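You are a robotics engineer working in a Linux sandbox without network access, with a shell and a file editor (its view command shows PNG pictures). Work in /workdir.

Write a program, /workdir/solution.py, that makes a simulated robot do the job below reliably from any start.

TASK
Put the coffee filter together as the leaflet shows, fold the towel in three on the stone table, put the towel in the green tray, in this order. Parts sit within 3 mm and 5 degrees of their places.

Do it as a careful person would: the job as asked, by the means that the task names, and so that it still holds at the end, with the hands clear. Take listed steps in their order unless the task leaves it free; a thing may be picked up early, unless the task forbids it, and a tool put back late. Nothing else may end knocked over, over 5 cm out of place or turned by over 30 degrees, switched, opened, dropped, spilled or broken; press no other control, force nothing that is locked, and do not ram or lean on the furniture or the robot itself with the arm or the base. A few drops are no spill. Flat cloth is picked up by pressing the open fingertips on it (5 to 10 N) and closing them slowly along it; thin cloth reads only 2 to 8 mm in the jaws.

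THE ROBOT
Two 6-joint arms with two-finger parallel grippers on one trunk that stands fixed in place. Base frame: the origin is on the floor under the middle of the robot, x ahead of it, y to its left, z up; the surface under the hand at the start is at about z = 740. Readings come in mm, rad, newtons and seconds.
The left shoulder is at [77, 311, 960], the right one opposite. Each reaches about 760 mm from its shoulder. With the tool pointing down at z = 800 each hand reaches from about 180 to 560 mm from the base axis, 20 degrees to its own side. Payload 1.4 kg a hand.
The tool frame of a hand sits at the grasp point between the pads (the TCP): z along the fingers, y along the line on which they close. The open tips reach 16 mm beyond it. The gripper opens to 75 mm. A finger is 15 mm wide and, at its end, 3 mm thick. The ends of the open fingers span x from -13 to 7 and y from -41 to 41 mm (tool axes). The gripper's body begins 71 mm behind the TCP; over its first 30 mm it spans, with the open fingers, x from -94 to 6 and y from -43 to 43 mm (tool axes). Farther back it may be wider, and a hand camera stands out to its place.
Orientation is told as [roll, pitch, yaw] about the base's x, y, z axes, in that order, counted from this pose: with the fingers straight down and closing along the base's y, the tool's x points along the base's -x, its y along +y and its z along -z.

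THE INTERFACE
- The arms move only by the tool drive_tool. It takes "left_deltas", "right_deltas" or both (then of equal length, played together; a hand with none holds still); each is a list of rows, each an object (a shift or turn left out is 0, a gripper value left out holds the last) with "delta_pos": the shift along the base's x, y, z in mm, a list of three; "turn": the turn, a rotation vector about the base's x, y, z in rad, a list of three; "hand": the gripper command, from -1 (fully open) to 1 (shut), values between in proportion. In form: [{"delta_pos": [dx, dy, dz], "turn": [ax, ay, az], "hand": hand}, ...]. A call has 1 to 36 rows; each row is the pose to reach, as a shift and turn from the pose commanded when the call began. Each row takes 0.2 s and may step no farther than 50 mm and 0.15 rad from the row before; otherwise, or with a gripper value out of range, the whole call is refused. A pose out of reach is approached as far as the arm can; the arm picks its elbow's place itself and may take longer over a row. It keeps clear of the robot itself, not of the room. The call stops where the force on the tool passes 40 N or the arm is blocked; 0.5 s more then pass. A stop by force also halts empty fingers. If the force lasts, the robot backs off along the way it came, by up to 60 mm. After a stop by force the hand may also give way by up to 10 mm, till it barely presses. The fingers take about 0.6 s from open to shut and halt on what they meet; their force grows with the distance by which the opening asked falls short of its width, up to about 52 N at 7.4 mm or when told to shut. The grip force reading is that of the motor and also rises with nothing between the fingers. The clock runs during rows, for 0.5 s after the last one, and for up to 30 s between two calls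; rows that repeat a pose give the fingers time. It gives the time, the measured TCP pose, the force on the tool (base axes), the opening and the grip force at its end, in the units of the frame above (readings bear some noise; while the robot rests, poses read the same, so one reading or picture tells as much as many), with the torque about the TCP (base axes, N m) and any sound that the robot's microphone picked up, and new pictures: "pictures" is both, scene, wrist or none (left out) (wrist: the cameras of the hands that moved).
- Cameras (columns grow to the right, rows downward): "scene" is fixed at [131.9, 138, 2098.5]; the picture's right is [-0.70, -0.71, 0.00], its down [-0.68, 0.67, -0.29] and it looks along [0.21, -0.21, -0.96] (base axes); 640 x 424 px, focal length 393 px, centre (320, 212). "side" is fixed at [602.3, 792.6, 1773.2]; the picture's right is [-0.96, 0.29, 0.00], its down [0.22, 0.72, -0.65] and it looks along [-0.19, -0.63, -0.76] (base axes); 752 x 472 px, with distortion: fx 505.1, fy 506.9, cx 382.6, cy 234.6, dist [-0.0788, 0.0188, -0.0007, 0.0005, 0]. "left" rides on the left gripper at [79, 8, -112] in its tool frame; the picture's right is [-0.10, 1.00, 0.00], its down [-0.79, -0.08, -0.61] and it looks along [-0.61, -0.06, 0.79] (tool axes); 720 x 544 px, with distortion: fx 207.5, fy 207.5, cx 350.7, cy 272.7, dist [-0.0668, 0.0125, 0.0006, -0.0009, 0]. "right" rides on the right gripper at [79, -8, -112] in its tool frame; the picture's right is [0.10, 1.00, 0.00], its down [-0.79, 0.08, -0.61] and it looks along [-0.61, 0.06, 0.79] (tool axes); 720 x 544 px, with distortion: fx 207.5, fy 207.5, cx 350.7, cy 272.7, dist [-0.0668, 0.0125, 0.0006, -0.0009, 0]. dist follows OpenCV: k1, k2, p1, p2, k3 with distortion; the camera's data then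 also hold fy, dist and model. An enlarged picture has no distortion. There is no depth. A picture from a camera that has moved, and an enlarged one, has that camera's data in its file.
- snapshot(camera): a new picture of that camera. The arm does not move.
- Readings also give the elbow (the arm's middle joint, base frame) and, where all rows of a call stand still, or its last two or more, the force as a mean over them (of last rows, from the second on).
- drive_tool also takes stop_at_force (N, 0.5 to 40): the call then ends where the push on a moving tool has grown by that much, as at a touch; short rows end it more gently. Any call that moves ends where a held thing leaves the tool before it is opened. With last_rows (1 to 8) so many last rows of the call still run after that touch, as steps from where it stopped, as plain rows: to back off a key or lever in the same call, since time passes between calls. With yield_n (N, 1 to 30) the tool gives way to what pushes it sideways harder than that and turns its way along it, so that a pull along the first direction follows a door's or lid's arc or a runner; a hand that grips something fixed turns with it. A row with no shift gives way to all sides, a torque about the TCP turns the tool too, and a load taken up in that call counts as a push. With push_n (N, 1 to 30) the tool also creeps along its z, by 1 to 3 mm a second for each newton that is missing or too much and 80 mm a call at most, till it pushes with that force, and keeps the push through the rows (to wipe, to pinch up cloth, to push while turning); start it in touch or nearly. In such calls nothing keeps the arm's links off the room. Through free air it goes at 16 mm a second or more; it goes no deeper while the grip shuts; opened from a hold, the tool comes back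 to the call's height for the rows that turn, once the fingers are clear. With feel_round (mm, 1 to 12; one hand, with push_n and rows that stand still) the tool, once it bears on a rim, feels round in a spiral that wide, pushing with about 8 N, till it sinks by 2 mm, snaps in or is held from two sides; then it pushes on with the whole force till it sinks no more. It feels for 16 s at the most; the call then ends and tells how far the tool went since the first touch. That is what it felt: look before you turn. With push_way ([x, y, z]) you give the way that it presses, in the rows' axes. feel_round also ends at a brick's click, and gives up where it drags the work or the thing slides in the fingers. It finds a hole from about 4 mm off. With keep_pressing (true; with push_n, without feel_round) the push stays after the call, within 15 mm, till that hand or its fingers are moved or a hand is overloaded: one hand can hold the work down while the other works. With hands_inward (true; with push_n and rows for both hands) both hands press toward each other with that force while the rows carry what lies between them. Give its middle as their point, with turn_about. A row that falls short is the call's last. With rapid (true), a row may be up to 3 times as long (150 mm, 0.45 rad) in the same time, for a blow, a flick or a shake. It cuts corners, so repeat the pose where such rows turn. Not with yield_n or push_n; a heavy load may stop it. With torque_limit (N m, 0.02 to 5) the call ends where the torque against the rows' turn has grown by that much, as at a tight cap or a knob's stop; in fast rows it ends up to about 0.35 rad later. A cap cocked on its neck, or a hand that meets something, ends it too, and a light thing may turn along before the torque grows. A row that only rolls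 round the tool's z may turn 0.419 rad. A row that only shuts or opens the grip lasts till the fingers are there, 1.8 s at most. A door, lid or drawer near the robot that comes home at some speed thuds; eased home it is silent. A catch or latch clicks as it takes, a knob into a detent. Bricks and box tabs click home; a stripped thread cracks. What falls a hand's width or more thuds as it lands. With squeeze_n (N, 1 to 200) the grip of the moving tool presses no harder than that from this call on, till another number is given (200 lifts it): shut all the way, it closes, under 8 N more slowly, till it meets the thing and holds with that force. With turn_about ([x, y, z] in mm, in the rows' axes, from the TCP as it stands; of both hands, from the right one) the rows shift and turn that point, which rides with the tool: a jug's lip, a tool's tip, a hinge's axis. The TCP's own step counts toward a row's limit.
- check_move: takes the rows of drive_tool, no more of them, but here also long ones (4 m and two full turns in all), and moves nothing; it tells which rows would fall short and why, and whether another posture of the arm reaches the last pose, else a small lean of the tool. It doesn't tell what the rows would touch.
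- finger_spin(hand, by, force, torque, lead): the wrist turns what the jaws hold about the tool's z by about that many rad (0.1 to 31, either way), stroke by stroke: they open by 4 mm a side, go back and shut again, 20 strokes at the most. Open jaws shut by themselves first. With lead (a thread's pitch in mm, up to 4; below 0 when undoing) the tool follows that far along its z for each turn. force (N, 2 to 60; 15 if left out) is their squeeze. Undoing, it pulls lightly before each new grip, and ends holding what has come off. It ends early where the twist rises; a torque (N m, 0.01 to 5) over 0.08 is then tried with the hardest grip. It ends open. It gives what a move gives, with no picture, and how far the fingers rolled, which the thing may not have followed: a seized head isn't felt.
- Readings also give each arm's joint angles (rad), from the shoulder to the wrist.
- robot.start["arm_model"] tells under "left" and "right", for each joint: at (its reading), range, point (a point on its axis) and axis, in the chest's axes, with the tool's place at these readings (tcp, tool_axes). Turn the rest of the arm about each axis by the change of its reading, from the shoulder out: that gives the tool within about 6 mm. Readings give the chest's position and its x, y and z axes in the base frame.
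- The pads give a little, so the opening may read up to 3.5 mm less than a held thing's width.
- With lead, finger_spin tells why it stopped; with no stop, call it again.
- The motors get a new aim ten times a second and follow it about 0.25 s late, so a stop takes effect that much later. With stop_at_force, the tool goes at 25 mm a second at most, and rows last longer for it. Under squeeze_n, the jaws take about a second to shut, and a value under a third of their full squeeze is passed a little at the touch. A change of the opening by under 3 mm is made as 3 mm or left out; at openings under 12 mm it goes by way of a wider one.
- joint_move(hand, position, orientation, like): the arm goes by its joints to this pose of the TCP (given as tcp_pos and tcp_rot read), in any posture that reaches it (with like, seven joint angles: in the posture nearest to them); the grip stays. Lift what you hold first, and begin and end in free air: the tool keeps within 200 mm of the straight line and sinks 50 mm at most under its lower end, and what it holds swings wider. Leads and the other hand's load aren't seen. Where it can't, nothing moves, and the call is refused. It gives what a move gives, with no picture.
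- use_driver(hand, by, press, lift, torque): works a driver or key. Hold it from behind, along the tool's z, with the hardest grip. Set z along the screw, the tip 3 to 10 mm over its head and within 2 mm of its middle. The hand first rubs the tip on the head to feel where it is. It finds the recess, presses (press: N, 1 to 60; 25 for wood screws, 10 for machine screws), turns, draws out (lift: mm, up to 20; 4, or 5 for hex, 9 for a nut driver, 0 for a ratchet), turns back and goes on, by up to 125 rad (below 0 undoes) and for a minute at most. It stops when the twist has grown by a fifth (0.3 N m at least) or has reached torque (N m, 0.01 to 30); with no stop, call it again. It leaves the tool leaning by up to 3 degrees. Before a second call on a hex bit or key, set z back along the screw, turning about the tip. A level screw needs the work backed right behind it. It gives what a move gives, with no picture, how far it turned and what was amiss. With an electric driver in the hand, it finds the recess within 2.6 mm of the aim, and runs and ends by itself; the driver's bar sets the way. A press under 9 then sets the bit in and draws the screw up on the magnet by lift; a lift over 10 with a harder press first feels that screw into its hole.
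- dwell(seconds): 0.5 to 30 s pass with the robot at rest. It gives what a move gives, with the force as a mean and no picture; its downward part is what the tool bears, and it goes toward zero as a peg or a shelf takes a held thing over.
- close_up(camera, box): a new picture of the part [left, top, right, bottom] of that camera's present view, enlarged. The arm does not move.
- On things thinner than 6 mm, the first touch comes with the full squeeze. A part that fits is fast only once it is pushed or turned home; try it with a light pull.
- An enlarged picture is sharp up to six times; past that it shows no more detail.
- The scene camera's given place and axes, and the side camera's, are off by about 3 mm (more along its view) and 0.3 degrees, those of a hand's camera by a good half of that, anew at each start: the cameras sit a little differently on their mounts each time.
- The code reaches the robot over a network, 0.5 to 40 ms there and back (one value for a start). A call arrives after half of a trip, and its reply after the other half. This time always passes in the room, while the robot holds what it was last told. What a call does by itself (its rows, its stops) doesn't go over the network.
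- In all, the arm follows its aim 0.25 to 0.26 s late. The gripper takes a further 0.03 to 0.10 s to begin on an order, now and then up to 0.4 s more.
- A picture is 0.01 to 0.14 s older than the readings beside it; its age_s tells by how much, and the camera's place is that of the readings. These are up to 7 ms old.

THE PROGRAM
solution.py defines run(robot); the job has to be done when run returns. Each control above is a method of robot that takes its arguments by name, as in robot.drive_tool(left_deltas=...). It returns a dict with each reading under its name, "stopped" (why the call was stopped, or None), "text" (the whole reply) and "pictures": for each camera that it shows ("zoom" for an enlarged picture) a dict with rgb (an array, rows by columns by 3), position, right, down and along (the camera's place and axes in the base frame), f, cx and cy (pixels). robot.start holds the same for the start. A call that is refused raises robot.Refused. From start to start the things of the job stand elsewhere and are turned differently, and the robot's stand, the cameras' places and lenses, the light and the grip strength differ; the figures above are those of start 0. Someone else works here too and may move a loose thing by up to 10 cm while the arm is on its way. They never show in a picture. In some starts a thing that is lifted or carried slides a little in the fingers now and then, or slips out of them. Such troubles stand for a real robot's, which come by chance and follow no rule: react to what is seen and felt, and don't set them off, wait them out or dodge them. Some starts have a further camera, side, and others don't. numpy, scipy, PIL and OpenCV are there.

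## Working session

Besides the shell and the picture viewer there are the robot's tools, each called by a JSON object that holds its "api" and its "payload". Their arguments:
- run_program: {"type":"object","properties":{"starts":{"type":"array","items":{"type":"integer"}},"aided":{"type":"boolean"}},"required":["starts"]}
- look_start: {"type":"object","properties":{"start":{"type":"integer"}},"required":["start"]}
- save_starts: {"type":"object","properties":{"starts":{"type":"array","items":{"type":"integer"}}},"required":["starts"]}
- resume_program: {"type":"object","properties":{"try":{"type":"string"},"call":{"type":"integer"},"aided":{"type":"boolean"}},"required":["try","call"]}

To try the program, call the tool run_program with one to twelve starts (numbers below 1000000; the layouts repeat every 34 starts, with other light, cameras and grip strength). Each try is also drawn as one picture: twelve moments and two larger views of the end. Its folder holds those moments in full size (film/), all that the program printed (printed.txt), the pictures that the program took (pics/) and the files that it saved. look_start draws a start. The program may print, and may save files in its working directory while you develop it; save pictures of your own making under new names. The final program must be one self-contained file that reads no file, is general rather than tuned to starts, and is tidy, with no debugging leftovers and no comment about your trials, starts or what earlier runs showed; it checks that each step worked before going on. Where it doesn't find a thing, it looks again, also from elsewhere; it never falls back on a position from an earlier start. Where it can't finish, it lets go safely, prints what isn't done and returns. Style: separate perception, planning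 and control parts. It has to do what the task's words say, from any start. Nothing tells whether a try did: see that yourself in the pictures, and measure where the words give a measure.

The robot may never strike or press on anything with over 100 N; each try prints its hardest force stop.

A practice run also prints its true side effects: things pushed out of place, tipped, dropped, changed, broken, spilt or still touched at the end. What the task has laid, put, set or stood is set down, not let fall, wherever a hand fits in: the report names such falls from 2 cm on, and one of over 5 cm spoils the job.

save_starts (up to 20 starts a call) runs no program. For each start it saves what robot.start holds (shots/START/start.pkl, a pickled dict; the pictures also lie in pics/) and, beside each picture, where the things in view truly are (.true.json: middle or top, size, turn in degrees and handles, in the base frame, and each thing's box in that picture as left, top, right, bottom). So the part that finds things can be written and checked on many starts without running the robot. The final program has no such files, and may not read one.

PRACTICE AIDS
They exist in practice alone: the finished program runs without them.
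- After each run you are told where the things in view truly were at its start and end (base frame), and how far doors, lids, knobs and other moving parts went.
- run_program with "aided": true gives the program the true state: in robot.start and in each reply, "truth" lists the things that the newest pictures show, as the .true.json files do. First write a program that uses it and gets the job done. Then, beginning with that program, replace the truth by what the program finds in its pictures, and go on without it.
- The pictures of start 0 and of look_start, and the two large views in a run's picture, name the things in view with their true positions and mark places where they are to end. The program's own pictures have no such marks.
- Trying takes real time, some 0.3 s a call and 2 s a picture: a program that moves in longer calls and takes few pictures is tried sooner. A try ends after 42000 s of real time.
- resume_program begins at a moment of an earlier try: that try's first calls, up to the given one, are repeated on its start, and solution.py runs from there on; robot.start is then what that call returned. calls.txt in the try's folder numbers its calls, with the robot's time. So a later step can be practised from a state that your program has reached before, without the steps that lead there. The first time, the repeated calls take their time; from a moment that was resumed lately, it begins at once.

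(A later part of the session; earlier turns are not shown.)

```bash
cd /workdir; cat src/e_towel.py src/f_plan.py
```

```text
# ======================================================================== perception: the towel

STRIPE_INSET, FIRST_LINES = 21.5, (52.0, 57.5)


def towel_pattern(a, b, first):
    """The towel's redness a mm in from a long edge and b mm in from a short one, given the first cross line."""
    lines = np.maximum(soft((4 - abs(wrap(a - 20, 40))) / 4), soft((4 - abs(wrap(b - first, 40))) / 4) * (b > 30))
    stripe = soft((7.5 - abs(b - STRIPE_INSET)) / 4)
    return np.maximum(0.52 * lines, stripe) * soft(a / 4) * soft(b / 4)


def redness(view, points, table=None):
    """How red the picture is at a map of points 1.5 mm apart, and the broad red faces, such as wood, left out of it."""
    colours = Colours(view, table, 1.0)
    red = sample((colours.red + 0.4 * colours.blue) * soft((colours.relative[..., 0] - 0.25) / 0.15),
                 view.pixels(points))
    wood = cv2.dilate(cv2.morphologyEx((red > 0.14).astype(np.uint8), cv2.MORPH_OPEN, disc(15)), disc(4))
    return np.where(wood, 0, red).astype(np.float32), wood > 0


def towel_mask(red, hidden=False):
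    """The patch of a redness map that the towel's lines cover; hidden parts may join its pieces."""
    lines = cv2.morphologyEx((red > 0.3).astype(np.uint8), cv2.MORPH_OPEN, np.ones((2, 2), np.uint8))
    closed = cv2.morphologyEx(np.pad(lines, 25), cv2.MORPH_CLOSE, disc(19))[25:-25, 25:-25] > 0
    pieces = [blob & closed for blob in blobs(closed | hidden)] + [closed & False]
    return ndimage.binary_fill_holes(max(pieces, key=lambda piece: red[piece].sum()))


def find_towel(view, middle, table, ignore):
    """The middle and the radius of the towel in a picture that may blur its lines, or None."""
    points = Grid(middle, 520, 1.5).points()
    points = points[towel_mask(1.8 * redness(view, at(points, TABLE_Z + 2), table)[0] * ~ignore(points))]
    if len(points) < 1500:
        return None
    middle, radius = cv2.minEnclosingCircle(points.astype(np.float32))
    return np.array(middle), radius


def hang_length(view, tip, table):
    """How far the towel hangs below the fingertips, in a picture from the side."""
    aside, drop = np.meshgrid(np.arange(-120, 121, 1.5), np.arange(0, 500, 1.5))
    points = at(tip[:2] + aside[..., None] * left_of(unit((tip - view.position)[:2])), tip[2] - drop)
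    return float(drop[towel_mask(redness(view, points, table)[0])].max(initial=0))


def steps_from(mask, cell):
    """For each cell of a mask, the length in cells of the way to it from one of them."""
    steps, reached = np.zeros(mask.shape), np.zeros(mask.shape, np.uint8)
    reached[cell] = 1
    kernels = [cv2.getStructuringElement(shape, (3, 3)) for shape in (cv2.MORPH_CROSS, cv2.MORPH_RECT)]
    for count in itertools.count(1):
        grown = cv2.dilate(reached, kernels[count % 2]) & mask
        if np.array_equal(grown, reached):
            return steps
        steps[grown > reached], reached = count, grown


class Edge:
    """A place on the towel's outline, with the way out of the cloth there.

    breadth tells how blunt the outline is. At the end of a stripe, corner tells how well the pattern fits
    that of a flat corner, body is the way from the short edge into the cloth, and cover is how far the table
    beyond it is hidden.
    """

    def __init__(self, point, outward, breadth=55.0, corner=0.0, body=None, layers=1):
        self.point, self.outward, self.breadth, self.layers = np.array(point, float), unit(outward), breadth, layers
        self.corner, self.body, self.cover = corner, body, 0.0

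    @property
    def flat(self):
        return self.corner > 0.66


class Stripe:
    """A visible piece of a dark stripe: its middle line, its ends on the outline, and the hidden lengths beyond it.

    An end next to something that hides the table counts only if it looks like a corner, and of a short stripe
    only the freer one does.
    """

    def __init__(self, line, ends):
        self.line, self.middle = line, line.mean(axis=0)
        self.direction = np.linalg.svd(line - self.middle, full_matrices=False)[2][0]
        along = np.sort((line - self.middle) @ self.direction)
        self.span, self.length, self.gap = along[[0, -1]], float(np.ptp(along)), float(np.diff(along).max())
        self.bend = float(np.percentile(abs((line - self.middle) @ left_of(self.direction)), 90))
        self.corners = [end for end in ends if end.corner > 0.8 or not end.cover]
        self.ends = [end for end in self.corners if self.length > 215 or end.cover == min(e.cover for e in ends)]
        self.hidden = [max(end.cover, 75) for end in ends if end not in self.ends]

    def is_whole(self):
        """Whether it runs straight across the towel, as far as it can be seen."""
        return (self.ends and len(self.ends + self.hidden) == 2 and self.bend < 16
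                and max(215 - sum(self.hidden), 70) < self.length < TOWEL_WIDTH + 20)


def joined(stripes):
    """The stripes that two pieces make up, as where an arm hides the middle."""
    for a, b in itertools.combinations(stripes, 2):
        apart = unit(a.middle - b.middle)
        ends = [end for stripe, way in ((a, apart), (b, -apart)) for end in stripe.corners if end.outward @ way > 0.95]
        if len(ends) == 2:
            yield Stripe(np.r_[a.line, b.line], ends)


class Hem:
    """A short edge that lies straight: a frame in its middle that points out of the cloth, and its visible corners.

    flaw is how much of its length is missing, as where a corner is turned over.
    """

    def __init__(self, stripe, cloth):
        outward = left_of(stripe.direction) * np.sign(left_of(stripe.direction) @ (stripe.middle - cloth.middle))
        frame = Rect(stripe.middle + STRIPE_INSET * outward, angle_of(outward), 0, 0)
        along, across = frame.local(cloth.points).T
        self.overhang, self.corners, sides, self.flaw = float(along.max()), {}, [], 0.0
        for end in stripe.ends:
            sign = np.sign(end.outward @ frame.across)
            sides.append(sign * np.max(sign * across[abs(along + 72) < 30], initial=0))
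            self.flaw += max(sign * (sides[-1] - frame.local(end.point)[1]) - 4, 0) + 10 * (not end.flat)
            self.corners[SIDES[int(sign < 0)]] = Edge(end.point, sign * frame.across, 55.0, end.corner, -outward)
        if len(sides) == 1:
            sides.append(sides[0] - np.sign(sides[0]) * TOWEL_WIDTH)
        self.flaw += max(TOWEL_WIDTH - 12 - np.ptp(sides), 0)
        self.frame = Rect(frame.point(0, np.mean(sides)), frame.angle, 0, np.ptp(sides))


class Cloth:
    """The towel as a picture shows it, mapped onto the table.

    ignore and hidden tell for points on the table where the towel cannot lie, and where it cannot be seen.
    """

    def __init__(self, view, middle, half, table, ignore, hidden):
        self.grid = Grid(middle, half, 1.5)
        points = self.grid.points()
        (red, wood), ignored = redness(view, at(points, TABLE_Z + 2), table), ignore(points)
        self.red, self.hidden = red * ~ignored, hidden(points) | ~view.sees(at(points, TABLE_Z), 3)
        self.mask = towel_mask(self.red, self.hidden)
        self.hidden |= wood & (cv2.dilate(ignored.astype(np.uint8), disc(12)) == 0)
        self.points, self.area = points[self.mask], self.mask.sum() * self.grid.step ** 2
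        self.stripes, self.corners, self.tips, self.hems = [], [], [], []
        if self.area > 3000:
            self.middle = self.points.mean(axis=0)
            self.stripes = [self.stripe_along(line) for line in self.dark_lines()]
            self.corners = [end for stripe in self.stripes for end in stripe.corners if end.flat or end.breadth < 60]
            self.stripes = list(joined(self.stripes)) + self.stripes
            self.hems = [Hem(stripe, self) for stripe in self.stripes if stripe.is_whole()]
            self.tips = self.outline_tips()

    def is_whole(self):
        """Whether all of the outline is in view."""
        unseen = np.pad(self.hidden[1:-1, 1:-1], 1, constant_values=True)
        return not (cv2.dilate(self.mask.astype(np.uint8), disc(6)) & unseen).any()

    def fold_flaw(self):
        """By how many mm the outline and the upper stripe miss those of the towel folded in three."""
        box, flaws = self.box(), [np.inf]
        for stripe in self.stripes:
            ends = abs(box.local(stripe.middle + np.outer(stripe.span, stripe.direction)))
            misses = np.linalg.norm(ends - [box.length / 2 - 6, box.width / 2 - STRIPE_INSET], axis=1)
            flaws.append(max(misses.max() - 6, (stripe.gap - 20) / 3, (box.length - stripe.length) / 2 - 12))
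        return max(box.length - TOWEL_WIDTH - 6, 2 * (TOWEL_WIDTH - 5 - box.length), abs(box.width - THIRD) - 2,
                   box.width - self.area / box.length - 10, min(flaws))

    def breadth_toward(self, direction):
        """How broad the towel's end is that points this way."""
        along = self.points @ direction
        return np.ptp(self.points[along > along.max() - 60] @ left_of(direction)) if self.tips else 0.0

    def box(self):
        """The smallest rectangle round the towel."""
        middle, size, angle = cv2.minAreaRect(self.points.astype(np.float32))
        return Rect(middle, np.radians(angle) + np.pi / 2 * (size[1] > size[0]), max(size), min(size))

    def values(self, image, xy):
        xy = np.asarray(xy, float)
        return sample(image.astype(np.float32), self.grid.cells(xy.reshape(-1, xy.shape[-2], 2))).reshape(xy.shape[:-1])

    def dark_lines(self):
        """The middle line of each visible piece of the dark stripes."""
        dark = cv2.morphologyEx((self.mask & (self.red > 0.76)).astype(np.uint8), cv2.MORPH_OPEN, disc(1))
        for piece in blobs(dark):
            window = ndimage.find_objects(piece.astype(int))[0]
            mask, xy = piece[window].astype(np.uint8), self.grid.points()[window]
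            if mask.sum() * self.grid.step ** 2 < 220:
                break
            steps = steps_from(mask, tuple(np.argwhere(mask)[0]))
            steps = steps_from(mask, np.unravel_index(steps.argmax(), steps.shape)) // 4
            line = np.array([xy[(steps == k) & (mask > 0)].mean(axis=0) for k in range(int(steps.max()) + 1)])
            if len(line) >= 6:
                yield line[2:-2]
            else:
                middle = xy[mask > 0].mean(axis=0)
                yield middle + np.outer([-1, 1], np.linalg.svd(xy[mask > 0] - middle, full_matrices=False)[2][0])

    def stripe_along(self, line):
        points, ends = [line], []
        for path in (line, line[::-1]):
            outward = unit(path[0] - path[min(8, len(path) - 1)])
            ray = path[0] + np.outer(np.arange(160), outward)
            dark, rim = np.argmax(self.values(self.red, ray) < 0.55), np.argmin(self.values(self.mask, ray) > 0.5)
            points.append(ray[[dark]])
            if rim - dark < (75 if len(line) > 25 else 25):
                ends.append(self.corner_at(ray[dark if rim - dark < 8 else rim - 2], outward))
                if self.values(self.hidden, ray[:rim + 20]).any():
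                    ends[-1].cover = self.values(self.hidden, ray[dark:]).sum()
        return Stripe(np.concatenate(points), ends)

    def near(self, point):
        """The cloth round a point, and how broad it is there."""
        points = self.points[np.linalg.norm(self.points - point, axis=1) < 45]
        return points, len(points) * self.grid.step ** 2 / 45

    def pattern_fit(self, point, outward, size):
        """How well a square of this size fits a corner's pattern, with the stripe ending at the point.

        Also gives the side of the stripe on which the cloth then lies.
        """
        a, b = (v.ravel() for v in np.meshgrid(np.arange(3.0, size, 2.5), np.r_[3:11:2.5, 33:size:2.5]))
        patterns = np.array([unit(red - red.mean()) for red in (towel_pattern(a, b, first) for first in FIRST_LINES)])
        poses = list(itertools.product((1, -1), np.arange(-0.2, 0.21, 3.5 / size), (-4, -2, 0, 2, 4), (-2, 0, 2)))
        hand, turn, inward, aside = np.array(poses, float).T[..., None]
        out = heading(angle_of(outward) + turn)
        xy = point - out * (a + inward)[..., None] + left_of(out) * (hand * (b - STRIPE_INSET + aside))[..., None]
        red = np.minimum(self.values(self.red, xy), 0.6)
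        red -= red.mean(axis=1, keepdims=True)
        scores = (red @ patterns.T).max(axis=1) / (np.linalg.norm(red, axis=1) + 0.2)
        return float(scores.max()), left_of(outward) * hand[scores.argmax(), 0]

    def corner_at(self, point, outward):
        return Edge(point, outward, max(self.near(point)[1], 40), *self.pattern_fit(point, outward, 68))

    def uncovered(self, corner):
        """How far the pattern runs on from a corner unbroken by another layer, from 0 to 1."""
        return self.pattern_fit(corner.point, corner.outward, 130)[0]

    def corner_near(self, point):
        """The corner that was seen at this point before, or None."""
        corners = [end for stripe in self.stripes for end in stripe.corners
                   if norm(end.point - point) < (70 if end in self.corners else 35)]
        return max(corners, key=lambda edge: edge.corner - norm(edge.point - point) / 200, default=None)

    def tip(self, direction):
        """The place that stands out farthest this way: a flat corner if one lies there."""
        point = self.points[np.argmax(self.points @ direction)]
        corners = [edge for edge in self.corners if edge.flat and norm(edge.point - point) < 42]
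        if corners:
            return max(corners, key=lambda edge: edge.corner)
        points, breadth = self.near(point)
        return Edge(point, point - points.mean(axis=0), breadth)

    def outline_tips(self):
        """The places that stand out farthest, all round, as far as they are in plain view."""
        tips = []
        for tip in map(self.tip, heading(np.arange(16) * np.pi / 8)):
            in_view = tip.flat or not self.values(self.hidden, tip.point + 15 * heading(np.arange(8) * np.pi / 4)).any()
            if in_view and all(norm(tip.point - other.point) > 35 for other in tips):
                tips.append(tip)
        return tips


# ======================================================================== planning: ways for the hands

CAMERA = np.array([79.0, 0.0, -112.0])
HAND_BALLS = np.array([(-3, 0, 5), (-25, 0, -30), (-42, 0, -114), CAMERA, (-44, 0, -150), (-44, 0, -200),
                       (-44, 0, -240)], float)
BALL_RADII = np.array([30, 35, 65, 28, 42, 45, 45, 40, 40, 40, 40, 42], float)
SHADE_RADII = np.r_[BALL_RADII[:len(HAND_BALLS)], 60, 58, 55, 48, 42, 45, 45, 55, 70, 82]
TRAVEL_Z = 935.0


def arm_balls(arm, position, axes):
    """The middles of the balls that cover the hand, its camera and the forearm."""
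    hand = position[..., None, :] + np.swapaxes(axes @ HAND_BALLS.T, -1, -2)
    return np.concatenate([hand, arm.kinematics.forearm(position, axes)], axis=-2)


def arm_gap(arms, poses):
    """The least gap between the arms in these poses; an arm without poses stays where it is."""
    left, right = (arm_balls(arms[side], *poses.get(side, arms[side].aim)) for side in SIDES)
    gaps = np.linalg.norm(left[..., None, :] - right[..., None, :, :], axis=-1) - BALL_RADII - BALL_RADII[:, None]
    return np.nanmin(gaps)


def behind_arms(arms, eye, xy):
    """Which points on the table the arms hide from an eye."""
    rays = at(xy, TABLE_Z) - eye
    rays /= np.linalg.norm(rays, axis=-1, keepdims=True)
    hidden = np.zeros(rays.shape[:-1], bool)
    for arm in arms:
        upper_arm = np.linspace(*arm.kinematics.chain(arm.angles)[2][1:3], 5)
        for ball, radius in zip(np.r_[arm_balls(arm, *arm.pose), upper_arm] - eye, SHADE_RADII):
            hidden |= rays @ ball > np.sqrt(ball @ ball - radius ** 2)
    return hidden


def outside(*excesses):
    """The distance from a box, given by how far a point lies beyond each of its faces."""
    excess = np.array(np.broadcast_arrays(*excesses))
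    return np.linalg.norm(np.maximum(excess, 0), axis=0) + np.minimum(excess.max(axis=0), 0)


def table_frame(tray, board):
    """The part of the table that may be used. The tray and the board stand side by side along its front edge."""
    frame = Rect((tray.middle + board.middle) / 2, angle_of(board.middle - tray.middle) - np.pi / 2, 0, 0)
    return Rect(frame.point(65, 0), frame.angle, 500, norm(board.middle - tray.middle) + 500)


class Room:
    """The space on and over the table. Posts are what stands up from it: x, y, radius and top."""

    def __init__(self, table, tray, board, posts):
        self.table, self.tray, self.board, self.posts = table, tray, board, list(posts)

    def floor_space(self, xy):
        """How far points on the table are from its bounds and from all that stands on it."""
        return np.min([-self.table.distance(xy), self.tray.distance(xy), self.board.distance(xy),
                       self.post_space(xy)], axis=0)

    def finger_space(self, xy):
        """The same for a fingertip, which may also go into the tray but keeps wider of its rim."""
        return np.min([-self.table.distance(xy), abs(self.tray.distance(xy) + 2) - 12, self.board.distance(xy),
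                       self.post_space(xy)], axis=0)

    def tray_space(self, xy):
        """The same for the rim of the tray, which may go farther back beside the leaflet."""
        along, across = np.moveaxis(self.table.local(xy), -1, 0)
        return np.min([along + 275, 400 - along, self.table.width / 2 + 25 - abs(across),
                       outside(280 - along, -60 - across), self.board.distance(xy), self.post_space(xy) - 10], axis=0)

    def post_space(self, xy):
        return np.min([np.linalg.norm(xy[..., :2] - post[:2], axis=-1) - post[2] for post in self.posts], axis=0)

    def ball_space(self, arm, balls):
        """The least gap between an arm's balls and the table, leaflet, walls, own stand and posts."""
        x, y, z = np.moveaxis(balls, -1, 0)
        along, across = np.moveaxis(self.table.local(balls), -1, 0)
        gaps = [z - TABLE_Z + 1000 * (np.arange(len(BALL_RADII)) < 2), 470 - along, outside(265 - along, z - 1020),
                across + self.table.width / 2 + 15, outside(x - 150, abs(y) - 420, z - 850)]
        for px, py, radius, top in self.posts + [(*arm.kinematics.base, 62.0, 1000.0)]:
            gaps.append(outside(np.hypot(x - px, y - py) - radius, z - top))
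        return np.min(np.min(gaps, axis=0) - BALL_RADII, axis=-1)


def stance(xy, z, yaw, roll=0.0):
    """Where the fingertips are, and how the hand is turned and rolled; its tilt is left to the planner."""
    return np.array([xy[0], xy[1], z, yaw, roll], float)


def at_height(place, z):
    """A stance over or under another."""
    return np.r_[place[:2], z, place[3:]]


class Route:
    """Tool poses that take the fingertips of one or both hands, in step, through their stances.

    lack is the most by which a pose falls short of room or reach. With an endless step only the
    stances themselves are judged.
    """

    TILTS = np.arange(-0.5, 1.31, 0.05)
    MARGIN = 14.0

    def __init__(self, room, arms, ways, step=45.0, best_tilt=0.1):
        self.room, self.arms, self.best_tilt = room, arms, best_tilt
        rows, first_tilts = {}, {}
        for side in ways:
            position, axes = arms[side].aim
            roll, pitch, yaw = angles_of(axes)
            rows[side], first_tilts[side] = [np.r_[position + axes @ FINGERTIP, yaw, roll]], -pitch
        for goals, size in zip(zip(*ways.values()), np.broadcast_to(step, len(next(iter(ways.values()))))):
            moves = [goal - rows[side][-1] for side, goal in zip(ways, goals)]
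            count = int(np.ceil(max(max(norm(move[:3]) / size, 375 * norm(move[3:]) / size, 0.5) for move in moves)))
            for side, move in zip(ways, moves):
                rows[side] += [rows[side][-1] + move * (i + 1) / count for i in range(count)]
        self.poses, self.tilts, self.lack = {}, {}, 0.0
        for side in ways:
            self.choose_tilts(side, np.array(rows[side][1:]), first_tilts[side], 1000 / np.max(step))
        self.arm_gap = arm_gap(arms, self.poses)
        self.lack = max(self.lack, min(self.MARGIN + 3, arm_gap(arms, {}) - 3) - self.arm_gap)

    def choose_tilts(self, side, stances, first, stiffness):
        """The smoothest outward tilts near the best one with which the arm reaches the stances and keeps clear."""
        arm = self.arms[side]
        axes = attitude(stances[:, 4:], -self.TILTS, stances[:, 3:4])
        positions = stances[:, None, :3] - axes @ FINGERTIP
        lack = np.nan_to_num(np.maximum(self.MARGIN - self.room.ball_space(arm, arm_balls(arm, positions, axes)), 0))
        lack += 3.0 * ~arm.reaches(positions, axes) + 100.0 * ~arm.reaches(positions, axes, 0.0)
        change = stiffness * (self.TILTS[:, None] - self.TILTS) ** 2
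        total, links = stiffness * (self.TILTS - first) ** 2, []
        for cost in 10 * lack + abs(self.TILTS - self.best_tilt):
            links.append(np.argmin(total + change, axis=1))
            total = np.min(total + change, axis=1) + cost
        chosen = [int(total.argmin())]
        for link in links[:0:-1]:
            chosen.insert(0, link[chosen[0]])
        index = np.arange(len(stances)), np.array(chosen)
        self.poses[side], self.tilts[side] = (positions[index], axes[index]), self.TILTS[chosen]
        self.lack = max(self.lack, float(lack[index].max()))

    def paths(self, openings=None):
        return {side: [(p, r, openings and openings[side]) for p, r in zip(*poses)]
                for side, poses in self.poses.items()}
```

```bash
cd /workdir; cat src/fa_plan_filter.py src/fc_plan_tray.py
```

```text
# ======================================================================== planning: the filter

PAD = np.array([-2.0, 0.0, 9.0])
CLEARANCE = 35.0
PLATFORM_X, PLATFORM_Z = 175.0, 858.0


def jaw_width(kind):
    return min(kind.grip_width + 22, FULL_OPENING)


def slips(held):
    """Where a part, given in the tool's frame, may be after it has slid or swung between the pads."""
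    slides = np.arange(0, held.kind.height - held.kind.grip_level + 4, 7)
    for slide, swing in itertools.product(slides, (0, -0.25, 0.25, -0.5, 0.5)):
        turn = rotation([0, swing, 0])
        yield held.moved(turn, PAD - turn @ (PAD + slide * held.axis))


def is_firm(held):
    """Whether a part, given in the tool's frame, still lies deep enough between the pads."""
    kind = held.kind
    return (PAD - held.point(kind.grip_level)) @ held.axis < min(kind.height - kind.grip_level + 0.5, 9)


def post_gap(points, posts):
    """The distance of points from the posts and from the robot's platform."""
    x, y, z = np.moveaxis(points, -1, 0)
    gaps = [outside(np.hypot(x - px, y - py) - radius, z - top) for px, py, radius, top in posts]
    return np.min(gaps + [outside(x - PLATFORM_X, z - PLATFORM_Z)], axis=0)


def hand_gap(position, axes, opening, posts):
    """The least gap round a hand with its jaws at this opening."""
    half = opening / 2
    balls = np.array([(-3, half + 1, 9, 8), (-5, half + 2, -10, 11), (-10, half + 2, -38, 17), (-22, half + 2, -22, 12),
                      (-45, half + 2, -48, 16), (-20, 25, -88, 24), (-72, 25, -88, 24), (-42, 0, -125, 62),
                      (*CAMERA, 28)])
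    balls = np.r_[balls, balls * [1, -1, 1, 1]]
    middles = position[..., None, :] + np.swapaxes(axes @ balls[:, :3].T, -1, -2)
    return np.min(post_gap(middles, posts) - balls[:, 3], axis=-1)


def in_sight(position, axes, point, posts):
    """Whether the camera of a hand in this pose has a free view of a point."""
    eye = position + axes @ CAMERA
    ray = point + (eye - point)[..., None, :] * np.linspace(0.1, 0.9, 17)[:, None]
    return post_gap(ray, [post for post in posts if norm(point[:2] - post[:2]) > 20]).min(axis=-1) > 3


class FilterPlanner:
    """Chooses the cup's site, and how the hand is turned to take and to set each part."""

    TILTS = np.arange(-0.6, 1.11, 0.1)[:, None]
    TURNS = np.linspace(-1.8, 1.8, 19)

    def __init__(self, room, arms):
        self.room, self.arms, self.board = room, arms, room.board
        self.arm = min(arms.values(), key=lambda arm: norm(arm.kinematics.base - room.board.middle))

    def freedom(self, kind, grips, axes, others):
        """For each attitude, the room round a hand with its pads at these points; -inf where it has none."""
        worth, posts = [], [other.post() for other in others]
        for grip in grips:
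            position = grip - axes @ PAD
            space = np.nan_to_num(self.room.ball_space(self.arm, arm_balls(self.arm, position, axes)))
            room = np.minimum(hand_gap(position, axes, jaw_width(kind), posts), space - 3)
            worth.append(np.where(self.arm.reaches(position, axes) & (room > 0), np.minimum(room, 12), -np.inf))
        return np.min(worth, axis=0)

    def holds(self, part, others, lift):
        """Hand attitudes on a part, by tilt and turn, and the worth of each from its seat up to lift."""
        yaws = self.arm.kinematics.bearing(part.centre) + self.TURNS
        axes = turn_onto(UP, part.axis) @ attitude(0.0, -self.TILTS, yaws)
        grips = [part.point(part.kind.grip_level + level) for level in (0.0, lift)]
        watched = in_sight(grips[1] - axes @ PAD, axes, part.centre, [other.post() for other in others])
        return axes, (self.freedom(part.kind, grips, axes, others) + 6 * watched
                      - 20 * abs(self.TILTS - 0.3) - 2 * abs(self.TURNS))

    def grasps(self, part, goal, others):
        """Pairs of attitudes in which the hand takes a part and sets it in its goal, the best first."""
        under = [other for other in others if norm((other.centre - goal.centre)[:2]) < 20]
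        entry = max([other.point(other.kind.height)[2] - goal.point(0)[2] for other in under] + [0.0])
        take, take_worth = self.holds(part, others, CLEARANCE)
        give, give_worth = self.holds(goal, [other for other in others if other not in under], entry + CLEARANCE)
        worth = take_worth + give_worth.max(axis=1, keepdims=True)
        if under:
            worth[(self.TILTS[:, 0] < 0.15) | (self.TILTS[:, 0] > (0.75 if part.kind is CHAMBER else 0.55))] = -np.inf
        order = zip(*np.unravel_index(np.argsort(-worth, axis=None), worth.shape))
        return [(take[i, j], give[i, give_worth[i].argmax()]) for i, j in order if np.isfinite(worth[i, j])]

    def rightings(self, part, others):
        """Moves that stand a fallen part up, the best first, then those that lay it across the arm's reach for that.

        A move gives the attitudes in which the hand takes the part and sets it down, and where the pads then are.
        """
        kind, kinematics, moves = part.kind, self.arm.kinematics, []
        grip, tilts, turns = part.point(kind.grip_level), np.arange(-1.0, 1.01, 0.1)[:, None], np.linspace(-1.4, 1.4, 5)
        take_turns = wrap(angle_of(part.axis) + [0, np.pi] - kinematics.bearing(grip))
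        takes = attitude(0.0, -tilts, kinematics.bearing(grip) + take_turns)
        take_worth = self.freedom(kind, [grip + rise * UP for rise in (0, 40, 80)], takes, others) - 6 * abs(tilts)
        tipping = np.arctan2(kind.radius, kind.grip_level)
        levels = kind.radius * np.sin(part.tilt), max(kind.grip_level, 20), kind.grip_level + 60
        for spot in [spot for spot in self.spots(part, others) if self.board.distance(spot.centre) < -32][::8]:
            gives = attitude(0.0, -tilts, kinematics.bearing(spot.centre) + turns)
            laid, stood = (self.freedom(kind, map(spot.point, levels[first:]), gives, others) - 6 * abs(tilts)
                           - abs(norm(spot.centre[:2] - kinematics.base) - 350) / 15 for first in (0, 1))
            for i, j in np.argwhere(np.isfinite(take_worth) & (abs(take_turns) < 2.0)):
                lean = np.arccos(np.clip(gives[..., 2, :] @ (part.axis @ takes[i, j]), -1, 1))
                across = (abs(lean - part.tilt) < 0.05) & (abs(turns) > 1.3)
                worth = np.where(lean < 0.72 * tipping, stood - 22 * lean / tipping, np.where(across, laid - 100, -np.inf))
                worth += take_worth[i, j] - 4 * abs(turns - take_turns[j])
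                best = np.unravel_index(worth.argmax(), worth.shape)
                height = max(kind.grip_level * np.cos(lean[best]), 0) + kind.radius * np.sin(lean[best])
                moves.append((worth[best], takes[i, j], gives[best], spot.point(height)))
        return [move[1:] for move in sorted(moves, key=by_worth, reverse=True) if np.isfinite(move[0])]

    def ground(self, xy):
        return BOARD_Z if self.board.distance(xy) < 0 else TABLE_Z

    def standing(self, kind, xy):
        return Part(kind, at(xy, self.ground(xy) + kind.level))

    def likeness(self, part, foot):
        """How well a fit shows, and how well its height suits a part with its foot so high over the ground."""
        ground = part.point(0) - foot * UP
        on_board = (part.tilt < 0.07 or foot) and self.board.distance(ground) < 3
        error = part.lowest - foot - (BOARD_Z if on_board else TABLE_Z)
        return part.seen - (error / 12) ** 2 - (part.tilt > 0.5)

    def stands_firm(self, cup):
        """Whether the cup stands level and clear of the board's edge, even if it is nudged outward."""
        outward = heading(self.arm.kinematics.bearing(cup.centre))
        edges = self.board.distance(cup.point(0)[:2] + np.outer([0, 10], outward))
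        return cup.tilt < 0.06 and (edges.max() < -14 or edges.min() > 30)

    def can_build(self, cup, others):
        """Whether the hand can set the other parts on the cup where it stands, and see its rim meanwhile."""
        tilts, bearing = abs(self.TILTS[:, 0] - 0.35) < 0.2, self.arm.kinematics.bearing(cup.centre)
        near_rim = cup.centre - at(CUP.radius * heading(bearing), 0)
        return (self.stands_firm(cup) and in_sight(cup.centre + 70 * UP, attitude(0.0, -0.4, bearing), near_rim, [])
                and all(np.isfinite(self.holds(seated(kind, cup), others, CLEARANCE + 25)[1][tilts]).any()
                        for kind in (CHAMBER, LID)))

    def drawback(self, cup):
        """How far a site is from the arm's steadiest reach, and how much it is in the towel's way."""
        xy = cup.point(0)[:2]
        lane_side = np.sign(self.board.local(self.room.tray.middle)[1])
        return max(abs(norm(xy - self.arm.kinematics.base) - 360) - 50, 0) + max(lane_side * self.board.local(xy)[1], 0)

    def spots(self, part, others):
        """A part as it would stand on the free spots of the board, the nearest or, for the cup, the best first."""
        spots = [self.standing(part.kind, xy) for xy in self.board.point(*np.mgrid[-125:126:8, -40:41:8].reshape(2, -1))
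                 if all(norm(xy - other.post()[:2]) > other.post()[2] + part.post()[2] + 15 for other in others)]
        return sorted(spots, key=lambda spot: norm((spot.point(0) - part.point(0))[:2])
                      + (8 * self.drawback(spot) - 2 * min(-self.board.distance(spot.centre), 35) if part.kind is CUP else 0))

    def look_routes(self, point, z, others):
        """Routes to poses from which the hand's camera looks down on a point at a slant, from several sides."""
        bearing, posts = self.arm.kinematics.bearing(point), [other.post() for other in others]
        for turn in (0, 0.8, -0.8, 1.5, -1.5):
            for back in (10, 60, -30, 110):
                way = [stance(point[:2] - back * heading(bearing + turn), z, bearing + turn)]
                route = Route(self.room, self.arms, {self.arm.side: way}, 45.0, 0.25)
                if route.lack <= 0 and in_sight(*(poses[-1] for poses in route.poses[self.arm.side]), point, posts):
                    yield route
                    break


def seated(kind, cup):
    """A part of this kind in its place on the cup."""
    return Part(kind, cup.point(kind.seat + kind.level), cup.axis)


# ======================================================================== planning: the tray

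class TrayErrand:
    """The tray's trip round the far right corner of the folded towel to just beyond it, and home again.

    Only there do both hands reach it. The right hand slides it by its left rim, which comes to face the towel.
    """

    GAP = 28.0

    def __init__(self, tray, packet):
        self.home = Rect(tray.middle, packet.angle - np.pi / 2 + wrap(tray.angle - packet.angle + np.pi / 2, np.pi),
                         *TRAY_SIZE)
        self.pivot = packet.point(-packet.length / 2, -packet.width / 2)

    def dock(self, packet, room):
        """The tray's place beyond the towel, nearer to it or shifted to the right as far as the room asks."""
        docks = [Rect(packet.point(-aside, -(packet.width + TRAY_SIZE[1]) / 2 - gap), packet.angle, *TRAY_SIZE)
                 for aside in range(0, 81, 10) for gap in (self.GAP, self.GAP - 8)]
        return max(docks, key=lambda dock: min(room.tray_space(dock.outline()).min(), 18))

    def courses(self, tray, goal):
        """Series of places that lead the tray to a goal; they differ in how far back it is kept while it turns.

        A place is told by the tray's angle and by where the towel's corner lies in the tray's frame.
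        """
        mean, beside = self.home.angle + np.pi / 4, TRAY_SIZE[1] / 2 + self.GAP
        start = Rect(tray.middle, mean + wrap(tray.angle - mean, np.pi), *TRAY_SIZE)
        first, last = ((place.angle, *place.local(self.pivot)) for place in (start, goal))
        across, sense = max(first, last), 1 if last > first else -1
        turns = [[(mean, along, beside)] for along in (0, 30, -30, 60, -60, 90)]
        turns += [[(mean, half, beside), (across[0], full, across[2])][::sense]
                  for half, full in ((30, 0), (90, 90), (130, 130))]
        for stops in turns if abs(goal.angle - start.angle) > 0.6 else [[]]:
            legs = [np.linspace(a, b, 5)[1:] for a, b in zip([first] + stops, stops + [last])]
            yield [Rect(Rect(self.pivot, angle, 0, 0).point(-along, -aside), angle, *TRAY_SIZE)
                   for angle, along, aside in np.concatenate([[first]] + legs)]

    def way(self, planner, goal):
        """The stances of the hand that slides the tray to a goal with the least tilt, or None."""
        room, choices = planner.room, []
        for course in self.courses(room.tray, goal):
            space = room.tray_space(np.array([place.outline() for place in course[2:-1]])).min()
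            for grip in (0, -40, -80, 40, -120) if space > 0 else ():
                way = [stance(place.point(grip, TRAY_SIZE[1] / 2 - 1.5), TRAY_FLOOR_Z + 6, place.angle) for place in course]
                route = Route(room, planner.arms, {"right": way}, np.inf)
                if route.lack <= 0:
                    choices.append((abs(route.tilts["right"]).max() + abs(grip) / 300 - min(space, 45) / 100, way))
        for _, way in sorted(choices, key=by_worth):
            if planner.fits({"right": [at_height(way[0], TRAVEL_Z)] + way}, 60.0):
                return way
        return None


def lies_at(place, goal, tolerance):
    """Whether a rectangle stands within so many mm of another all round."""
    return goal.distance(place.corners()).max() < tolerance
```

```bash
cd /workdir; cat src/g_control.py src/h_job.py
```

```text
# ======================================================================== control

class Arm:
    """One arm: its readings, its true pose and an estimate of the pose last commanded."""

    FRICTION = np.array([0.0015, 0.005, 0.003, 0.013, 0.011, 0.013])

    def __init__(self, side, start):
        self.side, self.sign = side, 1.0 if side == "left" else -1.0
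        self.kinematics = Kinematics(start["arm_model"][side], start["chest position"], start["chest axes"])
        self.errors = ArmErrors(self.kinematics)
        self.lean, self.lead, self.unsure = np.zeros(6), np.zeros(6), True
        self.read(start)
        self.aim = self.pose

    def read(self, reply):
        self.joints = np.array(reply[self.side + "_joint angles"], float)[Kinematics.JOINTS]
        self.read_pose = (np.array(reply[self.side + "_tcp_pos"], float), attitude(*reply[self.side + "_tcp_rot"]))
        self.opening = float(reply[self.side + "_opening"])
        self.force = np.array(reply[self.side + "_contact_force"], float)

    @property
    def angles(self):
        return self.joints + self.errors.shift(self.joints, self.lean)

    @property
    def pose(self):
        return self.kinematics.forward(self.angles)

    def reaches(self, position, axes, margin=0.08):
        """For each pose, whether all joints keep this margin to the ends of their ranges."""
        q = self.kinematics.inverse(position, axes) - self.errors.values[:6]
        low, high = self.kinematics.limits.T
        bent = q[..., 2] > self.kinematics.straight_elbow + 0.2 + 2.5 * margin
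        return bent & np.all((q > low + margin) & (q < high - margin), axis=-1)

    def angles_for(self, position, axes):
        """The true joint angles for a pose, with the fingers leaning outward where only that reaches."""
        hinge = at(-left_of(heading(self.kinematics.bearing(position))), 0)
        choices = Rotation.from_rotvec(np.arange(0.0, 1.0, 0.02)[:, None] * hinge).as_matrix() @ axes
        good = self.reaches(position, choices, 0.0)
        if not good.any():
            raise Failure(f"the {self.side} hand cannot reach {np.round(position).tolist()}")
        return self.kinematics.inverse(position, choices[good.argmax()])

    def reading_for(self, angles, lean):
        return angles - self.errors.shift(angles - self.errors.values[:6], lean)

    def least_tilt(self, point, yaw, own=np.zeros(3), margin=0.08):
        """The least outward tilt at which the tool's point own reaches each point; inf if none does."""
        tilts = np.arange(0.0, 1.55, 0.05)
        axes = attitude(0.0, -tilts, np.asarray(yaw)[..., None])
        good = self.reaches(np.asarray(point)[..., None, :] - axes @ own, axes, margin)
        return np.where(good.any(-1), tilts[good.argmax(-1)], np.inf)

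    def commands(self, path, reversal):
        """Joint commands along a path, each led by the friction that the joint will meet."""
        q, lean, lead, plan = self.angles, self.lean, self.lead, []
        for position, axes, _ in path:
            goal = self.angles_for(position, axes)
            new_lean = np.clip(lean + (goal - q) / (0.001 + 0.15 * self.FRICTION), -1, 1)
            lead = lead + reversal * (new_lean - lean) * self.FRICTION
            q, lean = goal, new_lean
            plan.append((self.reading_for(goal, lean) + lead, lean))
        return plan

    def arrived(self, command, lean, moved, plain):
        """Update the friction estimate after a call that ended at this command."""
        expected = lean * self.FRICTION
        surprise = command - self.joints - expected
        odd = not plain or np.any(abs(surprise) > 0.02 + self.FRICTION)
        self.lean = lean
        self.lead = expected if odd or self.unsure else expected + np.where(moved, 0.5, 1.0) * surprise
        self.unsure = odd


def line(start, position=None, axes=None, opening=None, step=40.0, count=None):
    """Waypoints (position, axes, opening) on the straight way from start."""
    position = start[0] if position is None else np.asarray(position, float)
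    turn = np.zeros(3) if axes is None else rotvec(axes @ start[1].T)
    count = count or int(max(1, np.ceil(norm(position - start[0]) / step), np.ceil(norm(turn) / 0.12)))
    return [(start[0] + (position - start[0]) * i / count, rotation(turn * i / count) @ start[1], opening)
            for i in range(1, count + 1)]


def through(start, poses, step=40.0):
    """Waypoints from start through poses given as (position, axes) or (position, axes, opening)."""
    path = []
    for pose in poses:
        path += line(path[-1] if path else start, *pose, step=step)
    return path


def grip_command(opening):
    return float(np.clip(1 - 2 * opening / FULL_OPENING, -1, 1))


class Rig:
    """The robot's arms and cameras, in true poses."""

    def __init__(self, robot):
        self.robot = robot
        self.arms = {side: Arm(side, robot.start) for side in SIDES}
        self.scene_error = np.zeros(6)
        self.lenses = {name: View(robot.start["pictures"][name]) for name in SIDES + ("scene",)}
        for side, arm in self.arms.items():
            position, axes = arm.read_pose
            self.lenses[side] = self.lenses[side].moved(axes.T, -axes.T @ position)
        self.stopped, self.cut_short, self.still, self.time = None, False, True, 0.0

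    def take(self, reply):
        for arm in self.arms.values():
            arm.read(reply)
        self.cut_short = bool(reply["stopped"]) or "stopped in row" in reply["text"]
        self.stopped, self.still, self.time = reply["stopped"], False, reply["time_s"]

    def rest(self):
        """Let the arms come to rest, so that a picture fits the readings."""
        if not self.still:
            self.take(self.robot.dwell(seconds=0.5))
            self.still = True

    @staticmethod
    def rows(arm, commands, openings):
        p0, r0 = arm.kinematics.forward(arm.joints + arm.lead)
        rows = []
        for command, opening in zip(commands, openings):
            position, axes = arm.kinematics.forward(command)
            rows.append({"delta_pos": (position - p0).tolist(), "turn": rotvec(axes @ r0.T).tolist()})
            if opening is not None:
                rows[-1]["hand"] = grip_command(opening)
        return rows

    def divided(self, plans):
        """Each arm's rows (command, lean, opening), with the steps that are too long divided."""
        plans = {side: [(self.arms[side].joints + self.arms[side].lead, None, None)] + plan
                 for side, plan in plans.items()}
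        sizes = []
        for side, plan in plans.items():
            poses = [self.arms[side].kinematics.forward(entry[0]) for entry in plan]
            sizes.append([max(norm(p1 - p0) / 49, norm(rotvec(r1 @ r0.T)) / 0.147)
                          for (p0, r0), (p1, r1) in zip(poses, poses[1:])])
        parts = [1 if size < 1 else int(np.ceil(1.2 * size)) for size in np.max(sizes, axis=0)]
        return {side: [(a[0] + (b[0] - a[0]) * (k + 1) / n, b[1], b[2])
                       for a, b, n in zip(plan, plan[1:], parts) for k in range(n)] for side, plan in plans.items()}

    def play(self, paths, reversal=1.0, **options):
        """Move the hands together along paths of equal length; tells whether they got to the ends."""
        plans = {side: [(*entry, point[2]) for entry, point in zip(self.arms[side].commands(path, reversal), path)]
                 for side, path in paths.items()}
        whole = True
        while whole and any(plans.values()):
            plans = self.divided(plans)
            count = max(map(len, plans.values()))
            size = int(np.ceil(count / np.ceil(count / 36)))
            whole = self.play_rows({side: plan[:size] for side, plan in plans.items()}, options)
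            plans = {side: plan[size:] for side, plan in plans.items()}
        for side, path in paths.items():
            self.arms[side].aim = path[-1][:2] if whole else self.arms[side].pose
        return whole

    def play_rows(self, plans, options):
        before, whole = {side: self.arms[side].joints for side in plans}, True
        self.drive({side: self.rows(self.arms[side], [row[0] for row in plan], [row[2] for row in plan])
                    for side, plan in plans.items()}, options)
        for side, plan in plans.items():
            arm = self.arms[side]
            short = self.cut_short or norm(arm.kinematics.forward(plan[-1][0])[0] - arm.read_pose[0]) > 25
            command, lean, _ = min(plan, key=lambda row: norm(row[0] - arm.joints)) if short else plan[-1]
            arm.arrived(command, lean, abs(arm.joints - before[side]) > 0.003, not short)
            whole &= not short
        return whole

    def drive(self, rows, options):
        try:
            self.take(self.robot.drive_tool(**{side + "_deltas": rows[side] for side in rows}, **options))
        except self.robot.Refused as refusal:
            raise Failure(f"a move was refused ({refusal})") from refusal

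    def move(self, side, position=None, axes=None, opening=None, step=40.0, **options):
        return self.play({side: line(self.arms[side].aim, position, axes, opening, step)}, **options)

    def move_all(self, poses, step=40.0, **options):
        """Take several hands through their poses, in step with each other from pose to pose."""
        paths = {side: [] for side in poses}
        for goals in zip(*poses.values()):
            starts = {side: paths[side][-1] if paths[side] else self.arms[side].aim for side in poses}
            count = max(len(line(starts[side], *goal, step=step)) for side, goal in zip(poses, goals))
            for side, goal in zip(poses, goals):
                paths[side] += line(starts[side], *goal, count=count)
        return self.play(paths, **options)

    def settle(self, poses, tolerance=1.5, tries=3):
        """Work off what friction has left between the hands and their poses."""
        for _ in range(tries):
            paths = {}
            for side, (position, axes) in poses.items():
                p, r = self.arms[side].pose
                if norm(p - position) > tolerance or norm(rotvec(r @ axes.T)) > 0.012 * tolerance:
                    self.arms[side].unsure = True
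                    self.arms[side].lead = self.arms[side].lean * Arm.FRICTION
                    paths[side] = line((p, r), position, axes, step=15.0)
            if not paths:
                break
            self.play(paths, reversal=0.75)

    def shift(self, side, way, **options):
        """Move a hand by this much from where it truly is, without turning it."""
        start = self.arms[side].pose
        return self.play({side: line(start, start[0] + way, step=10.0)}, **options)

    def nudge(self, side, own, goal, tolerance, tries=4):
        """Bring the tool's point own to the goal with the three stiff joints alone."""
        arm = self.arms[side]
        for attempt in range(tries):
            self.rest()
            position, axes, points, hinges = arm.kinematics.chain(arm.angles)
            point = position + axes @ own
            if norm((goal - point) * [1, 1, 0.6]) < tolerance:
                break
            step = np.linalg.solve(np.cross(hinges[:3], point - points[:3]).T, goal - point)
            self.play({side: [(*arm.kinematics.forward(arm.angles + np.r_[step, 0, 0, 0]), None)]},
                      reversal=0.7 if attempt == 0 else 0.35)

    def stand(self, openings, shifts=None, **options):
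        """Work the fingers through these openings (None holds), with no step of the arms but these small shifts."""
        rows = {side: [{} if w is None else {"hand": grip_command(w)} for w in widths]
                for side, widths in openings.items()}
        for side in shifts or ():
            for row, shift in zip(rows[side], shifts[side]):
                row["delta_pos"] = shift.tolist()
        self.drive(rows, options)
        if "push_n" in options:
            for side in openings:
                arm = self.arms[side]
                arm.aim, arm.unsure = arm.pose, True

    def is_clear(self, paths):
        """Whether the robot itself finds these paths free and in reach."""
        rows = {}
        for side, path in paths.items():
            arm = self.arms[side]
            commands = [command for command, _ in arm.commands(path[::-1][::1 + len(path) // 36][::-1], 0.0)]
            rows[side + "_deltas"] = self.rows(arm, commands, [None] * len(commands))
        try:
            return "short" not in self.robot.check_move(**rows)["text"]
        except self.robot.Refused:
            return False

    def true_view(self, camera, view):
        if camera == "scene":
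            return correct_scene(view, self.scene_error)
        arm = self.arms[camera]
        return arm.errors.correct(view, arm.joints, arm.lean)

    def lens(self, camera):
        """A camera as it now truly stands, without a new picture."""
        if camera == "scene":
            return self.true_view(camera, self.lenses[camera])
        position, axes = self.arms[camera].read_pose
        return self.true_view(camera, self.lenses[camera].moved(axes, position))

    def raw_picture(self, camera):
        self.rest()
        return View(self.robot.snapshot(camera=camera)["pictures"][camera])

    def picture(self, camera):
        return self.true_view(camera, self.raw_picture(camera))

    def close_up(self, camera, points):
        """An enlarged picture that holds these points, as far as the camera sees them."""
        self.rest()
        lens = self.lens(camera)
        pixels = np.clip(lens.project(points), 0, lens.size)
        low, high = pixels.min(0), pixels.max(0)
        half = lens.size * np.clip(np.max((high - low) / lens.size), 1 / 6, 0.95) / 2
        middle = np.clip((low + high) / 2, half, lens.size - half)
        box = [int(round(v)) for v in np.r_[middle - half, middle + half]]
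        return self.true_view(camera, View(self.robot.close_up(camera=camera, box=box)["pictures"]["zoom"]))


def around(point, radius):
    """Points that bound a ball."""
    return np.asarray(point, float) + radius * np.r_[np.eye(3), -np.eye(3)]


# ======================================================================== the job: common steps

SAFE_Z = TRAVEL_Z + FINGERTIP[2]


class Bench:
    """The rig and what is known of the table."""

    def __init__(self, rig):
        self.rig = rig
        self.table, self.slabs, self.posts, self.table_colours = None, {}, [], {}

    @property
    def room(self):
        return Room(self.table, self.slab("tray"), self.slab("board"), self.posts)

    def slab(self, name):
        return Rect(self.slabs[name][:2], self.slabs[name][2], *SLABS[name][0])

    def find_again(self, view):
        """Follow the tray and the board to where a scene picture shows them; tells whether one has moved."""
        moved = False
        for name in SLABS:
            place = find_slab(view, name, self.slabs[name])
            if place is not None and self.slab(name).distance(Rect(place[:2], place[2], *SLABS[name][0]).corners()).max() > 5:
                self.slabs[name], moved = place, True
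        return moved

    def rest_pose(self, side):
        arm = self.rig.arms[side]
        return at(arm.kinematics.base + [115, 30 * arm.sign], 1030), attitude(0.0, -0.35, 0.0)

    def way_up(self, side):
        """A pose straight above the hand, clear of all that stands on the table."""
        arm = self.rig.arms[side]
        position, axes = arm.aim
        if position[2] >= SAFE_Z:
            return position, axes
        return np.array([max(position[0], 270.0), position[1], SAFE_Z]), axes

    def park(self, sides=SIDES):
        """Draw the hands back over the platform, out of the scene camera's view of the table."""
        for _ in range(4):
            away = [side for side in sides if norm(self.rig.arms[side].aim[0] - self.rest_pose(side)[0]) > 20]
            if not away or self.rig.move_all({side: [self.way_up(side), self.rest_pose(side)] for side in away}, 46.0):
                return
            self.part_hands()

    def part_hands(self):
        """Move the hands apart, each as far as it has room, when they are in each other's way."""
        apart = unit((self.rig.arms["left"].pose[0] - self.rig.arms["right"].pose[0]) * [1, 1, 0])
        for side, arm in self.rig.arms.items():
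            position, axes = arm.pose
            way = 30 * arm.sign * apart + 8 * UP
            if self.table is None or self.room.ball_space(arm, arm_balls(arm, position + way, axes)) > 5:
                self.rig.shift(side, way)

    def survey_poses(self, side):
        """Varied hand poses from which the camera sees the tray and the board."""
        arm = self.rig.arms[side]
        middle = np.mean([place[:2] for place in self.slabs.values()], axis=0)
        bearing = np.clip(arm.kinematics.bearing(middle), -0.85, 0.85)
        poses = []
        for swing, reach, z, tilt, turn in ((0.0, 290, 960, 0.05, 0.35), (-0.45, 330, 885, 0.0, -0.3),
                                            (-0.4, 420, 900, 0.0, 0.6), (-0.15, 510, 930, 0.4, 0.9),
                                            (0.1, 490, 940, 0.35, -0.1), (0.15, 400, 885, -0.1, -0.4),
                                            (0.1, 340, 900, 0.0, 0.8)):
            direction = bearing - arm.sign * swing
            position = at(arm.kinematics.base + reach * heading(direction), z)
            position[0] = max(position[0], 280.0)
            yaw = direction + arm.sign * turn
            tilt = max(tilt, arm.least_tilt(position, yaw, margin=0.15))
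            if tilt < 1.0:
                poses.append((position, attitude(0.0, -tilt, yaw)))
        return poses

    def find_slabs(self, scene):
        """Where the tray and the board roughly are: in a scene picture, or else as the hands see them."""
        self.slabs = {name: find_slab(scene, name) for name in SLABS}
        for side, arm in self.rig.arms.items():
            lost = [name for name in SLABS if self.slabs[name] is None]
            if lost:
                self.rig.move(side, at(arm.kinematics.base + [300, 0], 1080), attitude(0.0, -0.4, 0.0), step=46.0)
                view = self.rig.picture(side)
                self.slabs.update({name: find_slab(view, name) for name in lost})
                self.park([side])
        if any(place is None for place in self.slabs.values()):
            raise Failure("the tray or the board is not to be seen")

    def hand_shots(self, side):
        """Pictures from a hand's camera, each with the side, the joint readings and the friction's lean."""
        arm, shots = self.rig.arms[side], []
        for pose in self.survey_poses(side):
            self.rig.move(side, *pose, step=46.0)
            shots.append((self.rig.raw_picture(side), side, arm.joints, arm.lean))
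        self.table_colours[side] = np.median([table_colour(shot[0]) for shot in shots], axis=0)
        self.park([side])
        return shots

    def calibrate(self):
        """Find the tray and the board, and with them the errors of the arms and the scene camera."""
        rig = self.rig
        self.park()
        for _ in range(3):
            scene = rig.raw_picture("scene")
            self.table_colours["scene"] = table_colour(scene)
            self.find_slabs(scene)
            errors, rig.scene_error, self.slabs, misfit = calibrate(
                {side: arm.kinematics for side, arm in rig.arms.items()}, [scene],
                self.hand_shots("left") + self.hand_shots("right"), self.slabs)
            if all(len(gaps) > 30 and np.median(gaps) < 1.5 for gaps in misfit.values()):
                break
        else:
            raise Failure("the cameras do not agree on where things are")
        for side, arm in rig.arms.items():
            arm.errors = errors[side]
            arm.aim = arm.pose
        self.table = table_frame(self.slab("tray"), self.slab("board"))
```

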